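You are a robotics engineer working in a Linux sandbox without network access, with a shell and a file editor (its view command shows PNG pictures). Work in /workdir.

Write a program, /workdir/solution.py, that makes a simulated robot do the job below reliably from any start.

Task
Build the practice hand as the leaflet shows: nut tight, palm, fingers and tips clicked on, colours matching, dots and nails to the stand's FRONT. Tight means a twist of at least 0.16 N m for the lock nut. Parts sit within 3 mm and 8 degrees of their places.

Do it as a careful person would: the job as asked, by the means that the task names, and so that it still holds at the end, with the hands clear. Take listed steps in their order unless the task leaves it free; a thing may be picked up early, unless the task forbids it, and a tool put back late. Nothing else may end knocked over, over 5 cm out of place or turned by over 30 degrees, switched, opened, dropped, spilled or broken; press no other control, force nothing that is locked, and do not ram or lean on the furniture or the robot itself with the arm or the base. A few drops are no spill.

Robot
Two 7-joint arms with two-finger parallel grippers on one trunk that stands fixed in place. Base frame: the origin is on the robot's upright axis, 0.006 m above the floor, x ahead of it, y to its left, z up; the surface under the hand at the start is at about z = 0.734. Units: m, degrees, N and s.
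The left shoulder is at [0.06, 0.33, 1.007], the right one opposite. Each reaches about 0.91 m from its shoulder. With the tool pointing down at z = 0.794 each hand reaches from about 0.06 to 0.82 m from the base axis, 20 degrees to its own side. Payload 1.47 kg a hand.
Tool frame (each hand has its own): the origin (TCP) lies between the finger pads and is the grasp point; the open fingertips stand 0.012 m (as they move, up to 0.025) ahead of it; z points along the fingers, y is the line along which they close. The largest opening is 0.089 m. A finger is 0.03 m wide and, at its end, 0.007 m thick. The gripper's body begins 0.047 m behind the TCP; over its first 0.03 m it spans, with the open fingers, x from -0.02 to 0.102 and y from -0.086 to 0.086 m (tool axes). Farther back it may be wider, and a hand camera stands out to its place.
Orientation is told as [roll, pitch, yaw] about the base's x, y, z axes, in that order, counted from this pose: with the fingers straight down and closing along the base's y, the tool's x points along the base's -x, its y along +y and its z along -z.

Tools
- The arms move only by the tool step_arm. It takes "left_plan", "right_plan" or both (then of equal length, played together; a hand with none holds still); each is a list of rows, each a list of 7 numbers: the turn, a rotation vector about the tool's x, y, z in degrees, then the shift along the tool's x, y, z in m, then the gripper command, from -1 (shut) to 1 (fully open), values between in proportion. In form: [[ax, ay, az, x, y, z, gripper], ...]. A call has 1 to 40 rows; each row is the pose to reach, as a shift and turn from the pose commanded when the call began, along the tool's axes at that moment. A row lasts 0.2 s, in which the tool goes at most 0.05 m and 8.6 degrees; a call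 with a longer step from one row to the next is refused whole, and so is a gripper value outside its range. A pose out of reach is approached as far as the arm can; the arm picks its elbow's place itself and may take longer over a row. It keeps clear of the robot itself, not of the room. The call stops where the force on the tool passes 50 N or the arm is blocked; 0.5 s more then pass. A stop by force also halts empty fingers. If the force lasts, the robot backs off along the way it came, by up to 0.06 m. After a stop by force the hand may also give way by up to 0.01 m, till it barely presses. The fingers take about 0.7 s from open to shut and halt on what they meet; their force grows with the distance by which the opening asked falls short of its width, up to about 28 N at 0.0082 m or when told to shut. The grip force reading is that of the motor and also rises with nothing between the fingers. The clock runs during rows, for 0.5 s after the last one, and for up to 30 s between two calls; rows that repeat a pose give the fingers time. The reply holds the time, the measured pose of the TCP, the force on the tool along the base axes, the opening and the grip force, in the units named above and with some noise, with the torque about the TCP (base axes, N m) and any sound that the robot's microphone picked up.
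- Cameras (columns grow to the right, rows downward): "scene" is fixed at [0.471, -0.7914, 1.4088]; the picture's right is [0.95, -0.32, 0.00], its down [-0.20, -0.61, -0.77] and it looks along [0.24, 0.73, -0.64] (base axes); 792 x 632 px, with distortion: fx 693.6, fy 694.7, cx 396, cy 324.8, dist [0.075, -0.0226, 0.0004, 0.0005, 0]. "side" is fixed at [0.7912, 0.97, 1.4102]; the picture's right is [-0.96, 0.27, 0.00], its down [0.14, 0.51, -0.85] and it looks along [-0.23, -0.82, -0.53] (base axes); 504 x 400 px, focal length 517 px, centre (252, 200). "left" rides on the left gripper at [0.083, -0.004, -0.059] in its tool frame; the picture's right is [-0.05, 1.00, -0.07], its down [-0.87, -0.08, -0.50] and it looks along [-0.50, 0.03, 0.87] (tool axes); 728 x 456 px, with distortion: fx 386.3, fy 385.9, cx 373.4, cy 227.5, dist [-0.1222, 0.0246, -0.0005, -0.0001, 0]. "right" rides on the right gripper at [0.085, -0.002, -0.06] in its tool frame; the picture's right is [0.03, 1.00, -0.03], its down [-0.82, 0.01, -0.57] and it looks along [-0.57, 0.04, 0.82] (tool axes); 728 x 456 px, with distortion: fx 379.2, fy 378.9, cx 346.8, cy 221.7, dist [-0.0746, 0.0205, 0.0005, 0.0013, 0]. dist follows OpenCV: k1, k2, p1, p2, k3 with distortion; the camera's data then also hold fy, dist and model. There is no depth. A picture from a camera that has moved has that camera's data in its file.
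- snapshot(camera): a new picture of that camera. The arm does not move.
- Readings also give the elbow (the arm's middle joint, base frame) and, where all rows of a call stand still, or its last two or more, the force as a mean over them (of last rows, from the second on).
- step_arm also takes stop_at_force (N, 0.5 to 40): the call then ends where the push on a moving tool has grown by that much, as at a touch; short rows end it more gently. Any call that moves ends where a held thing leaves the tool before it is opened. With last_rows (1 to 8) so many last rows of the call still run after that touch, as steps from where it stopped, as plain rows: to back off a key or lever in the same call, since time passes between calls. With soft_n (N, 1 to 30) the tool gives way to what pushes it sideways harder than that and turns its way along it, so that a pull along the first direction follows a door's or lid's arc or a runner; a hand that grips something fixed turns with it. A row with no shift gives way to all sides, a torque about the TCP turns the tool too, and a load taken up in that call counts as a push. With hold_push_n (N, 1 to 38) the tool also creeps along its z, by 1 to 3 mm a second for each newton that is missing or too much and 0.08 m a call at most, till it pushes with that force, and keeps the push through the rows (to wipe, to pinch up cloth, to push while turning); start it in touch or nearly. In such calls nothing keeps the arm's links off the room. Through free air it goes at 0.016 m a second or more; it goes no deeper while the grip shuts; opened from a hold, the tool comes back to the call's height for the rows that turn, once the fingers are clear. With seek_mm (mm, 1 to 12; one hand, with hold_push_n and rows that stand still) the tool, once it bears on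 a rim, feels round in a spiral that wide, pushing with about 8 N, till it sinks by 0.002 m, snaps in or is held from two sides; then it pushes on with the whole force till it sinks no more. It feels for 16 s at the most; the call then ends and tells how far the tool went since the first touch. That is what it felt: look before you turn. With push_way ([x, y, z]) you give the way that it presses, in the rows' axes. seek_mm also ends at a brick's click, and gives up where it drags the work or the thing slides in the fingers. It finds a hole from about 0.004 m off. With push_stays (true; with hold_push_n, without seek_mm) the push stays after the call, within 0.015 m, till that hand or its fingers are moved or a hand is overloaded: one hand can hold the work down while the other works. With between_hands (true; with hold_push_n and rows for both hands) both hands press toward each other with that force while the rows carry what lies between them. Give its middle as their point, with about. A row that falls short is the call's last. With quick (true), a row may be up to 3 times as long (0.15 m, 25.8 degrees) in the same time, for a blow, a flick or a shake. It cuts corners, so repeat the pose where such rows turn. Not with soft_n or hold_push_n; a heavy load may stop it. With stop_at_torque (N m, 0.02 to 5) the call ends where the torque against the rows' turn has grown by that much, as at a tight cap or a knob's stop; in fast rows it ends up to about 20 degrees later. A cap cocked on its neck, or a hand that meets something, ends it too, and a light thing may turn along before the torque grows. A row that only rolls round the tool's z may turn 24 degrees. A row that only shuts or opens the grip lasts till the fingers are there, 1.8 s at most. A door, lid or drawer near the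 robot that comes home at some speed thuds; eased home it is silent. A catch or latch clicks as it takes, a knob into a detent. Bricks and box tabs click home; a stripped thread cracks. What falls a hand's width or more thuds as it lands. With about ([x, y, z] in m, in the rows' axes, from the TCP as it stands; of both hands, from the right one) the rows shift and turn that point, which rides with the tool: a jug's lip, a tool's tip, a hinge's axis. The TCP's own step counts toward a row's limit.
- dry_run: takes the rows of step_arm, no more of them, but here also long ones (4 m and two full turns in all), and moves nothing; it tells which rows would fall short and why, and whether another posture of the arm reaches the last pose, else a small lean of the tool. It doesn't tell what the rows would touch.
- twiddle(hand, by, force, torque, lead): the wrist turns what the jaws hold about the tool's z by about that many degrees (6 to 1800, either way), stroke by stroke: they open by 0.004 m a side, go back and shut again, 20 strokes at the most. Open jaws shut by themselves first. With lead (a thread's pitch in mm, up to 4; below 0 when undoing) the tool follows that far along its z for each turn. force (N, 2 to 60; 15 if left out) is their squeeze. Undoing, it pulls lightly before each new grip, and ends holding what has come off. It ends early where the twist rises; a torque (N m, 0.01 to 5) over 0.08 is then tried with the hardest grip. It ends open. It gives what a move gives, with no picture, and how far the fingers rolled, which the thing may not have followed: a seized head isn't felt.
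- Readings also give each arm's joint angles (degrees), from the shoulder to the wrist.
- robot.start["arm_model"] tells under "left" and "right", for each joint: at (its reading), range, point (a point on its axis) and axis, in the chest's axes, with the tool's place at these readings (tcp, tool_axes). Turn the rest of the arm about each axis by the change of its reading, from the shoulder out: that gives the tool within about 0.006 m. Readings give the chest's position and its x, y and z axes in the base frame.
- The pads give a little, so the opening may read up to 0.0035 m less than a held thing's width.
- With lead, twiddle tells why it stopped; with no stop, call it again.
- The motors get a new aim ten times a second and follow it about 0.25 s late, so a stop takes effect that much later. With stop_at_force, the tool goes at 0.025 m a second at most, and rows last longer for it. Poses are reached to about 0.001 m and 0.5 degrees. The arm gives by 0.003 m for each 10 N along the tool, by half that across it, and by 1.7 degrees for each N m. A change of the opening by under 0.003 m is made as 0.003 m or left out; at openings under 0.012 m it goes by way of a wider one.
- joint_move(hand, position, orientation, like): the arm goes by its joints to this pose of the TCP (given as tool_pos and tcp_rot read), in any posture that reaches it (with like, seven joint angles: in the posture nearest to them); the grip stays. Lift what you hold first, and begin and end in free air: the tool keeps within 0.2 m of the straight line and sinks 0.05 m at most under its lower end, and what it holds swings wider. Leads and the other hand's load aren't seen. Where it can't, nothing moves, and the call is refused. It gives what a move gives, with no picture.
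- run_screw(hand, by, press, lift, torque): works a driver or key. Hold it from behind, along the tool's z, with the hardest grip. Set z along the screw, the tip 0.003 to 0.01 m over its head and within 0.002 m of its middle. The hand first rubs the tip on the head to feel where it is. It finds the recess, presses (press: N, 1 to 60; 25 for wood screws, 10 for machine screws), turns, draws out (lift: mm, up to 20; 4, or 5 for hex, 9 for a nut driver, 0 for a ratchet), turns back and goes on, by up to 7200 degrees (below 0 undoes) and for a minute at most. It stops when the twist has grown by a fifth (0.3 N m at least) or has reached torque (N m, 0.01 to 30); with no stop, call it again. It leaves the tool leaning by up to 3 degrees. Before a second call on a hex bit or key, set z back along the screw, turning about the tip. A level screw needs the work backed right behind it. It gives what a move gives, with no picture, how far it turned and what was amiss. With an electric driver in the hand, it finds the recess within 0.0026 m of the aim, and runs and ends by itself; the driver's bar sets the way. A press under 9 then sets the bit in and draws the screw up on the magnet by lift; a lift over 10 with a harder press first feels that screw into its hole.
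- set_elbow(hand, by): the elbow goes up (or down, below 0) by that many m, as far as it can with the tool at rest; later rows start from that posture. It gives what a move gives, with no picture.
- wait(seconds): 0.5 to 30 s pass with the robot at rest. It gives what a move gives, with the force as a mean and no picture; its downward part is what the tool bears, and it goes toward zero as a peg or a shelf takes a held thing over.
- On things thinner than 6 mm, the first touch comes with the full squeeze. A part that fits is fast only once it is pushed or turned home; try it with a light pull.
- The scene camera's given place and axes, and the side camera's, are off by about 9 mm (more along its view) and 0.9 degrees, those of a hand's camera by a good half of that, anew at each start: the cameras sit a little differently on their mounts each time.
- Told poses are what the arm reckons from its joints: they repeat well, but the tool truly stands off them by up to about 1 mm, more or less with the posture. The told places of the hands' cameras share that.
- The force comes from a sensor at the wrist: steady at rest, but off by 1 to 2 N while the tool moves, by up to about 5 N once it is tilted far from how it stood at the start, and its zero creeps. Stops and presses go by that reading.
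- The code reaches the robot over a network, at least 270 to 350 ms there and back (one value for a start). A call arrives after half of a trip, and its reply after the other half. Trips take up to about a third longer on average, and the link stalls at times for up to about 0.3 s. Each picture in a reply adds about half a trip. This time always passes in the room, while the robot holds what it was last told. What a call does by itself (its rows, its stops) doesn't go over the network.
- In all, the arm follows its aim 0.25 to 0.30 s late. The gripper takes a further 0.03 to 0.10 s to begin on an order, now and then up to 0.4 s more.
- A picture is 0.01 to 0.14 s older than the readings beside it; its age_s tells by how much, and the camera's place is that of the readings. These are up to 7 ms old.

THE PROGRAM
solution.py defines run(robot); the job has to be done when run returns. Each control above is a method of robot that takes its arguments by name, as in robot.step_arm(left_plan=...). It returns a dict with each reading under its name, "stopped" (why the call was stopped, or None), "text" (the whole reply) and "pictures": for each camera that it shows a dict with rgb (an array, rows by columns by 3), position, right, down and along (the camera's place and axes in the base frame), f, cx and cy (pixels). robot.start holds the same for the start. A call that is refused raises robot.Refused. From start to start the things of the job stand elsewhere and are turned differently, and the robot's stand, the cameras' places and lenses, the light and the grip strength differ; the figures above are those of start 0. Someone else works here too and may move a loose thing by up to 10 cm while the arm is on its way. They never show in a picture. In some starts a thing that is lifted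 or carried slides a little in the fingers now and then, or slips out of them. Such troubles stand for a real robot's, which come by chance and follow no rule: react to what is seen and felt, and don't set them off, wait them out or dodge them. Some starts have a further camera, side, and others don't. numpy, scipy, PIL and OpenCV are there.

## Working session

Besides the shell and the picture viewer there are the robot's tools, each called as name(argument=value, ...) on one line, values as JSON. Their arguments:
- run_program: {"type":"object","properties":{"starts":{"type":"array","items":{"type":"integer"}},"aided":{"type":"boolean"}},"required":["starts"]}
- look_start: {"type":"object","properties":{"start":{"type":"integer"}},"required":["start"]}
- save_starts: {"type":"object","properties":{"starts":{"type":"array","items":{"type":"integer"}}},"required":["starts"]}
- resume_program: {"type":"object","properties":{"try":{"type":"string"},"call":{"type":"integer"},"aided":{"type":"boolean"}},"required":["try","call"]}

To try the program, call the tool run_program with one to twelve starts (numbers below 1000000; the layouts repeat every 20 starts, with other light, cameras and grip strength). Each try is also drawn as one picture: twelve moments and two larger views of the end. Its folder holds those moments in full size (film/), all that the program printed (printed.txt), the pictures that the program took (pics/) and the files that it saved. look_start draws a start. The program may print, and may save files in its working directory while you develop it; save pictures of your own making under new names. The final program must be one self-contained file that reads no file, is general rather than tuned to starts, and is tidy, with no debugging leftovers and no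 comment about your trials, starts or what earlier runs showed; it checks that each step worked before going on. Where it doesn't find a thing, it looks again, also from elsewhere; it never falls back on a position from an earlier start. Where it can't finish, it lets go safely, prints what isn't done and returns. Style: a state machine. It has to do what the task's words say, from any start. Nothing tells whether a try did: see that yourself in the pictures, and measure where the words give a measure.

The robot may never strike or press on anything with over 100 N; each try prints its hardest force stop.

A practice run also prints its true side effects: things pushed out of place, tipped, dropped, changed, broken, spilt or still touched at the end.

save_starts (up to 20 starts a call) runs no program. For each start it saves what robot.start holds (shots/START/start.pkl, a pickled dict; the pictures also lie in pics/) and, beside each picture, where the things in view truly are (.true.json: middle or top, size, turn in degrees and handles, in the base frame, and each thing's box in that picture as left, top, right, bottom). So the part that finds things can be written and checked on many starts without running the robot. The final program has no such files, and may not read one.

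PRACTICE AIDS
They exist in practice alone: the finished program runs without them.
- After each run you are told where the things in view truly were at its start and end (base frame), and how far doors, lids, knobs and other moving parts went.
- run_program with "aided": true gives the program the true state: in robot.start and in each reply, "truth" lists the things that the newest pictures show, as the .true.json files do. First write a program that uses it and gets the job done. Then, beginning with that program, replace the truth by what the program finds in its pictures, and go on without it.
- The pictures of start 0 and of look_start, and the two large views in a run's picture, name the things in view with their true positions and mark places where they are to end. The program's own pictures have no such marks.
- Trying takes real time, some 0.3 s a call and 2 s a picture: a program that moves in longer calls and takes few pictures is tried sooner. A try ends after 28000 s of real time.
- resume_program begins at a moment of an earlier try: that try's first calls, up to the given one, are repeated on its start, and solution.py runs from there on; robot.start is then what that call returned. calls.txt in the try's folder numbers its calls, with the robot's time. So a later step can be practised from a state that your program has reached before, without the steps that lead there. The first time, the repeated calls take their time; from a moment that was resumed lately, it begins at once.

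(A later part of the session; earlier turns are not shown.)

```bash
cd /workdir && cat dev/build.sh && dev/build.sh && wc -l solution.py && python3 -c "import solution; print('ok')" && ls runs | tail -15 && diff -rq src /tmp/src_034
```

```text
#!/bin/bash
# usage: build.sh [extra dev files appended after src]
cd /workdir; cat src/*.py "$@" > solution.py; python -m py_compile solution.py && wc -l solution.py
2657 solution.py
2657 solution.py
ok
031_start519
032_start514
033_start514
034_start600
034_start601
034_start602
034_start603
034_start604
034_start605
034_start607
034_start608
034_start609
034_start610
034_start611
034_start613
Files src/i_mover.py and /tmp/src_034/i_mover.py differ
Files src/k_parts_find.py and /tmp/src_034/k_parts_find.py differ
Files src/n_eyes.py and /tmp/src_034/n_eyes.py differ
```

```bash
cd /workdir && wc -l src/*.py && cat src/p_job.py
```

```text
   127 src/a_geometry.py
   156 src/b_solids.py
   149 src/c_parts.py
   228 src/d_arm.py
   109 src/e_view.py
   101 src/f_fit.py
   109 src/g_calibrate.py
    63 src/h_bench.py
   231 src/i_mover.py
    95 src/j_find.py
   229 src/k_parts_find.py
   112 src/l_grasp.py
   202 src/m_planner.py
   266 src/n_eyes.py
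   329 src/o_hands.py
   151 src/p_job.py
  2657 total
# ---------------------------------------------------------------- the job

MOST_SETBACKS = 15
PLACE_TOLERANCE, TURN_TOLERANCE = 3, 8
TROUBLES = Trouble, ValueError, cv2.error  # a fit to pictures that show nothing fails with one of the last two


class State(Enum):
    CHOOSE = auto()
    SURVEY = auto()
    LOCATE = auto()
    PLAN = auto()
    MAKE_ROOM = auto()
    PICK = auto()
    SET_DOWN = auto()
    HAND_OVER = auto()
    PUT_ON = auto()
    FASTEN = auto()
    CHECK = auto()
    RECOVER = auto()
    FINISH = auto()
    DONE = auto()


class Job:
    """The state machine. Each state is a method of its name that returns the next state, or raises Trouble."""

    def __init__(self, robot):
        self.bench = Bench(make_kit())
        self.mover = Mover(Rig(robot), self.bench)
        self.eyes = Eyes(self.mover)
        self.hands = Hands(self.eyes)
        self.part, self.course, self.move, self.onlookers = self.bench.parts[0], None, None, ()
        self.done = set()

    def run(self):
        state = State.CHOOSE
        while state is not State.DONE:
            try:
                state = getattr(self, state.name.lower())()
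            except TROUBLES as trouble:
                print(f"{state.name.lower()}: {trouble}")
                self.part.setbacks += 1
                state = State.RECOVER if self.part.setbacks < MOST_SETBACKS + 3 else State.FINISH

    def choose(self):
        """Takes the next part. Past one that is given up, only fingers and tips that don't need it can still go on."""
        if not self.bench.surveyed:
            return State.SURVEY if self.part.setbacks < MOST_SETBACKS else State.FINISH
        waiting = [part for part in self.bench.parts if part.stage < Stage.CHECKED]
        ready = [part for part in waiting if part is waiting[0] or part.parent and part.parent not in waiting]
        self.part = next((part for part in ready if part.setbacks < MOST_SETBACKS), None)
        return State.LOCATE if self.part else State.FINISH

    def survey(self):
        self.eyes.survey(DICE.uniform(-50, 50, 3) * [1, 1, 0] * min(self.part.setbacks, 1))
        self.bench.surveyed = True
        return State.CHOOSE

    def locate(self):
        part, self.onlookers = self.part, ()
        while part.pose is None and part.leads:
            self.eyes.search(part)
        if part.pose is None:
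            part.setbacks += 1
            return State.SURVEY
        if part.stage is Stage.LOOSE:
            self.eyes.inspect(part)
            return State.PLAN
        self.eyes.review(part)
        return State.FASTEN if part.stage is Stage.MOUNTED else State.CHECK

    def plan(self):
        self.course = Planner(self.mover, self.part).plan()
        return State.PICK if self.course else State.MAKE_ROOM

    def make_room(self):
        """Where there is no way to grip a part, a loose one beside it is laid elsewhere."""
        blocked = self.part
        cloud = apply(blocked.pose, blocked.shape.sketch)
        gaps = {part: part.shape.distance(apply(inv(part.pose), cloud), 60) for part in self.bench.parts
                if part is not blocked and part.pose is not None and part.stage is Stage.LOOSE}
        if min(gaps.values(), default=60) >= 60:
            raise Trouble(f"no way to grip the {blocked.name}")
        blocked.setbacks += 1
        self.part = min(gaps, key=lambda part: gaps[part] + 20 * part.setbacks)
        self.eyes.inspect(self.part)
        self.course = Planner(self.mover, self.part).by_moving_closer()
        if self.course is None:
            raise Trouble(f"no way to make room for the {blocked.name}")
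        return State.PICK

    def pick(self):
        self.move = self.course.move
        self.hands.pick(self.part, self.move)
        return State.PUT_ON if self.course.seats else State.HAND_OVER if self.course.takeover else State.SET_DOWN

    def set_down(self):
        self.hands.set_down(self.move.hand, self.move.goal)
        self.part.moves += 1
        self.part.setbacks += self.part.moves > 2
        return State.CHOOSE

    def hand_over(self):
        self.hands.hand_over(self.course)
        self.move = self.course.takeover
        return State.PUT_ON

    def put_on(self):
        self.onlookers = self.hands.put_on(self.move.hand, self.move.goal)
        return State.FASTEN if self.part.shape is NUT else State.CHECK

    def fasten(self):
        self.onlookers = ()
        if self.part.shape is NUT:
            self.hands.tighten(self.part)
        elif self.part.shape.keyed:
            self.hands.press(self.part)
        self.part.fastenings += 1
        return State.CHECK

    def check(self):
        """A part that is not fast, or is seen off its seat, is fastened again. If that doesn't help, it is named at the end."""
        part = self.part
        distance, angle = self.eyes.review(part, self.onlookers)
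        if part.fast and distance < PLACE_TOLERANCE and angle < TURN_TOLERANCE:
            self.done.add(part)
        elif part.fastenings < 2:
            return State.FASTEN
        part.pose, part.stage = self.bench.seat(part), Stage.CHECKED
        return State.CHOOSE

    def recover(self):
        if self.bench.board is not None:
            for hand in sorted(HANDS, key=lambda hand: self.mover.holds[hand] is not None):
                self.hands.withdraw(hand)
        return State.CHOOSE

    def finish(self):
        for step, hand in itertools.product((self.hands.let_go, self.mover.park), HANDS):
            try:
                step(hand)
            except TROUBLES as trouble:
                print(f"finish: {trouble}")
        left = [part.name for part in self.bench.parts if part not in self.done]
        print("Not done: " + ", ".join(left) if left else "The practice hand is built.")
        return State.DONE


def run(robot):
    Job(robot).run()
```

```bash
cd /workdir && cat dev/logger.py dev/full.py && diff src/i_mover.py /tmp/src_034/i_mover.py; cat L.sh
```

```text
# ---- dev logging
import pickle as _pk, time as _tm, traceback as _tb
import threading as _th, os as _os
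def _bark():
    print('WATCHDOG', file=_L, flush=True); import faulthandler; faulthandler.dump_traceback(_L); _os._exit(3)
def watchdog(s):
    t = _th.Timer(s, _bark); t.daemon = True; t.start()
_L = open('log.txt', 'w'); _S = dict(n=0, views=0, truth={}); _C = open('calls.pkl', 'wb')
np.set_printoptions(precision=1, suppress=True, linewidth=200)
def LOG(*a): print(*a, file=_L, flush=True)
_NAMES = {'collar': 'wrist collar', 'sleeve': 'wrist sleeve', 'nut': 'lock nut', 'palm': 'practice palm'}
for _d in DIGITS:
    _NAMES[_d.name + ' finger'] = 'practice thumb' if _d.name == 'thumb' else f'practice {_d.name} finger'; _NAMES[_d.name + ' tip'] = f'{_d.colour} nail fingertip'
def _call(self, control, _f=Rig.call, **a):
    _S['n'] += 1
    try: r = _f(self, control, **a)
    except Trouble as e: LOG(_S['n'], 'REFUSED', e, 'like' in a and (self.joints(a['hand']).round().tolist(), np.round(a['like']).tolist())); raise
    for t in r.get('truth') or []: _S['truth'][t['name']] = t
    if control != 'snapshot': _pk.dump((_S['n'], control, a, {k: x for k, x in r.items() if k not in ('pictures', 'truth')}), _C); _C.flush()
    if control == 'snapshot': _S['pic'] = r['pictures'][a['camera']]; return r
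    if control == 'wait' and a['seconds'] == 0.5: return r
    h = a.get('hand') or ('left' if 'left_plan' in a else 'right')
    opts = {k: (np.round(v, 2).tolist() if isinstance(v, (list, float)) else v) for k, v in a.items() if k not in ('hand', 'position', 'orientation', 'like', 'left_plan', 'right_plan', 'push_way', 'about')}
    extra = {k: v for k, v in r.items() if not k.startswith(('left', 'right', 'chest', 'stopped ', 'stops so')) and k not in ('text', 'pictures', 'truth', 'time_s') and v}
    if 'stopped' in extra: extra['stopped'] = extra['stopped'].split('; the commanded')[0].replace('the force on the tool changed by as much as was asked', 'touch').replace('stopped in ', '').replace(f' ({h} hand)', '')
    if control == 'joint_move' and abs(self.joints(h) - a['like']).max() > 8: extra['differs'] = (self.joints(h) - a['like']).round()
    LOG(f"  {_S['n']} t{r['time_s']:.0f} {control[:5]} {h[0]}", self.tool(h)[:3, 3], 'F', self.force(h), f"Tz{r[h + '_torque'][2]:.2f} w{self.opening(h):.1f}", opts or '', extra or '')
    return r
Rig.call = _call
def _snap(self, hand, _f=Cameras.snap):
    v = _f(self, hand); v.id = _S['n']; m = _S['mover']
    rec = dict(pic=dict(_S['pic'], rgb=cv2.imencode('.png', v.rgb)[1]), hand=hand, joints=v.joints, pose=v.pose, tool=v.tool, grey=v.grey.copy(), truth=dict(_S['truth']),
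               tools={h: self.rig.tool(h) for h in HANDS}, openings={h: self.rig.opening(h) for h in HANDS}, board=m.bench.board,
               stand=m.bench.stand, greys={h: g.copy() for h, g in self.greys.items()}, parts=[(p.pose, int(p.stage)) for p in m.bench.parts], holds={h: x and (x.part.name, x.pose, x.width) for h, x in m.holds.items()},
               mounts=dict(self.mounts), zeros={h: self.rig.arms[h].zeros for h in HANDS}, reading={k: x for k, x in self.rig.reading.items() if k not in ('pictures', 'text', 'truth')})
    _pk.dump(rec, open(f"v{v.id:04d}.pkl", 'wb')); LOG(f'  {v.id} snap {hand}')
    return v
Cameras.snap = _snap
def _minit(self, *a, _f=Mover.__init__):
    _f(self, *a); _S['mover'] = self; _pk.dump(self.rig.robot.start, open('start.pkl', 'wb'))
Mover.__init__ = _minit
def TRUE(part, T):
    t = _S['truth'].get(_NAMES[part.name])
    if T is None: return 'None'
    s = f"{apply(T, part.shape.middle)} tilt {angle_between(T[:3, 2], Z):.1f} yaw {heading(T[:3, 0]):.1f}"
    return s + (f" | err {apply(T, part.shape.middle) - np.array(t['centre']) * 1e3} true tilt {t['tilt']} yaw {t['yaw']}" if t else '')
def _trace(cls, name, after=None):
    f = getattr(cls, name)
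    def g(self, *a, **k):
        t = _tm.process_time()
        if not after: LOG(name, *[x.name if isinstance(x, Part) else x for x in a if isinstance(x, (str, Part))])
        r = f(self, *a, **k)
        if after: LOG(f'{name} ({_tm.process_time() - t:.0f}s)', after(self, r, *a))
        return r
    setattr(cls, name, g)
def _mv(m):
    G = m.grasp.pose
    return f"{m.hand} merit {m.grasp.merit:.2f} th{angle_between(G[:3,2],-Z)*np.sign(G[2,0]+1e-9):.0f} ph{wrap(heading(G[:3,1])-90):.0f} w{m.grasp.width:.1f} cost {m.cost:.1f} to {m.goal.pose[:3, 3]}"
_trace(Planner, 'plan', lambda s, r: 'NONE !!' if r is None else f"{s.part.name}: {_mv(r.move)} seats={r.seats} " + (_mv(r.takeover) if r.takeover else ''))
_trace(Eyes, 'inspect', lambda s, r, p: f"{p.name} {TRUE(p, p.pose)}")
_trace(Eyes, 'confirm', lambda s, r, p, h: f"{p.name} q{_S['q']:.2f} {TRUE(p, p.pose)}")
_trace(Eyes, 'sight_held', lambda s, r, h, *a: f"q{_S.pop('qs', 0):.2f} {TRUE(s.mover.holds[h].part, s.rig.tool(h) @ s.mover.holds[h].pose)} inhand {s.mover.holds[h].pose[:3, 3]}")
def quality(*a, _f=quality):
    r = _f(*a); _S['qs'] = max(_S.get('qs', 0), r); return r
def _sh(self, *a, _f=Eyes.sight_held):
    _S['qs'] = 0; return _f(self, *a)
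Eyes.sight_held = _sh
def _aim(s, r, hs):
    h = hs[0]; _S['aim'] = r @ s.mover.holds[h].pose
    return f"{len(hs)} {r[:3, 3]} move {(_S['aim'] - s.mover.held_pose(h))[:3, 3]} turn {turn_of(r @ inv(s.rig.tool(h)))}"
_trace(Eyes, 'aim', _aim)
def _standerr(s):
    t = _S['truth'].get('practice hand stand'); T = s.bench.stand
    return f"{T[:2, 3]} {heading(T[:3, 0]):.1f} true {np.array(t['centre'][:2]) * 1e3} {t['yaw']}" if t else ''
def support(*a, _f=support):
    r = _f(*a); _S['sup'] = _S.get('sup', [])[-2:] + [round(float(r), 2)]; return r
_trace(Eyes, 'track', lambda s, r, *a: f"s{_S['sup']} {_standerr(s)}")
_trace(Hands, 'slide_on', lambda s, r, h, g, k: f"{s.mover.holds[h].part.name} k{k} {r} off {(s.mover.held_pose(h) - _S['aim'])[:3, 3]}")
_trace(Hands, 'bear', lambda s, r, h, f, p: f"{f} load {s.load(h)} turned {turn_of(pose(s.rig.tool(h)[:3, :3] @ s.axes.T))}" + (f" off {(s.mover.held_pose(h) - _S['aim'])[:3, 3]}" if s.mover.holds[h] else '') + ' CLICK' * s.rig.clicks)
_trace(Hands, 'snug', lambda s, r, *a: f"{r:.2f}")
def _release(self, h, _f=Hands.release):
    p = self.mover.holds[h].part
    LOG('release', p.name, *([f"clicks {self.rig.clicks} off", (self.mover.held_pose(h) - _S['aim'])[:3, 3]] if p.stage > 1 and 'aim' in _S else [])); return _f(self, h)
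Hands.release = _release
def _state(name):
    f = getattr(Job, name)
    def g(self):
        try: return f(self)
        except Trouble as e: LOG(f"!! {name} [{self.part.name}] n{_S['n']}:", e); raise
        except Exception: LOG('!! CRASH', _tb.format_exc()); raise
    setattr(Job, name, g)
for _s in list(State)[:-1]: _state(_s.name.lower())
_trace(Eyes, 'survey', lambda s, r, *a: f"board {s.bench.board[:3, 3]} {heading(s.bench.board[:3, 0]):.1f} missing {[p.name for p in s.bench.parts if p.pose is None]}")
_trace(Eyes, 'search', lambda s, r, p: f"{p.name} {TRUE(p, p.pose)}")
_trace(Eyes, 'on_seat', lambda s, r, p, v: f"{p.name} q{r[0]:.2f} {(inv(s.bench.seat(p)) @ r[1])[:3, 3]} {turn_of(inv(s.bench.seat(p)) @ r[1])} SEAT {TRUE(p, s.bench.seat(p))}")
for _n in ('press', 'withdraw', 'tighten', 'pick', 'set_down', 'hand_over', 'put_on'): _trace(Hands, _n)
def _match(self, *a, _f=Eyes.match):
    _S['q'] = _f(self, *a); return _S['q']
Eyes.match = _match


watchdog(7000)
5d4
< CARRYING_DETOURS = (50 * X, 100 * X, 150 * X, 50 * X + 30 * Z, 100 * X + 40 * Z, 110 * (X + Z))
36,40d34
< def strays(count, middle, spread):
<     """Random detours: each a share of the way, a step off it, and a bend of the joints."""
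<     return zip(DICE.random(count), DICE.normal(middle, spread, (count, 3)), DICE.normal(0, 20, (count, 7)))
< 
< 
125,128c119,121
<         steps = [*itertools.product((0, 0.3, 0.5, 0.7, 1), DETOURS, [0]), *strays(extra, 130 * Z - 50 * X, 80)]
<         if self.holds[hand]:
<             steps += [*itertools.product((0, 0.3, 0.5, 0.7, 1), CARRYING_DETOURS, [0]), *strays(80, 70 * Z + 90 * X, 50)]
<         for share, step, bend in steps:
---
>         steps = itertools.product((0, 0.3, 0.5, 0.7, 1), DETOURS, [0])
>         strays = zip(DICE.random(extra), DICE.normal(130 * Z - 50 * X, 80, (extra, 3)), DICE.normal(0, 20, (extra, 7)))
>         for share, step, bend in (*steps, *strays):
133,140d125
<     def peril(self, hand, starts, ends):
<         """Roughly how likely a hand's part is to bounce off the table, should it slip out between two postures."""
<         if not self.holds[hand]:
<             return 0
<         held = self.rig.arms[hand].forward(np.linspace(starts, ends, 9)[1::2])[0] @ self.holds[hand].pose
<         _, depth, height = np.moveaxis(apply(inv(self.bench.board), held[..., :3, 3]), -1, 0)
<         return np.exp(np.minimum((TABLE_EDGE - depth) / (14 + 0.25 * abs(height)), 1)).mean(0) / np.e
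< 
142c127
<         """The postures by which the arm gets to the goal, or None. A part is best carried low and far from the table's edge."""
---
>         """The postures by which the arm gets to the goal, or None. A part is best carried low over the board."""
145c130
<         if self.peril(hand, start, goal) < 0.005 and self.passable(hand, start, goal, clearance, ends):
---
>         if self.passable(hand, start, goal, clearance, ends):
147,148c132,135
<         nodes = np.array([start, goal] + [q for q in self.waypoints(hand, start, goal, extra) if clearance(q).min() > 10])
<         cost = (cdist(nodes, nodes, "chebyshev") + 20) * (1 + 200 * self.peril(hand, nodes[:, None], nodes)) + 30 * arm.strain(nodes)
---
>         nodes = [start, goal] + [q for q in self.waypoints(hand, start, goal, extra) if clearance(q).min() > 10]
>         _, depth, height = apply(WORLD if self.bench.board is None else inv(self.bench.board), arm.forward(np.array(nodes))[0][:, :3, 3]).T
>         peril = bool(self.holds[hand]) * ((height / 30) ** 2 + 2 * np.maximum(BOARD_Y[0] + 40 - depth, 0))
>         cost = cdist(nodes, nodes, "chebyshev") + 20 + 30 * arm.strain(np.array(nodes)) + perilcat: L.sh: No such file or directory
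```

```bash
cd /workdir && cp -r src /tmp/src_035 && dev/build.sh dev/logger.py dev/full.py && df -h . | tail -1 && cat dev/L.sh
```

```text
2760 solution.py
/dev/vda        252G   21G   61G  25% /
#!/bin/bash
# L.sh 14_3 : compact log
IFS=_ read a b <<< "$1"; f=$(printf "/workdir/runs/%03d_start%s/log.txt" $a $b)
awk '/^  [0-9]/{n=$1} {print (/^  /?"":n" ") $0}' $f | sed -E 's/ \([0-9]s\)//; s/ +/ /g; s/\[ /[/g; s/ \]/]/g; s/ true tilt / T /; s/ tilt / /; s/ yaw /,/g; s/stop_at_force/sf/; s/'"'"'//g; s/ finger/F/g; s/ tip/T/g'
```

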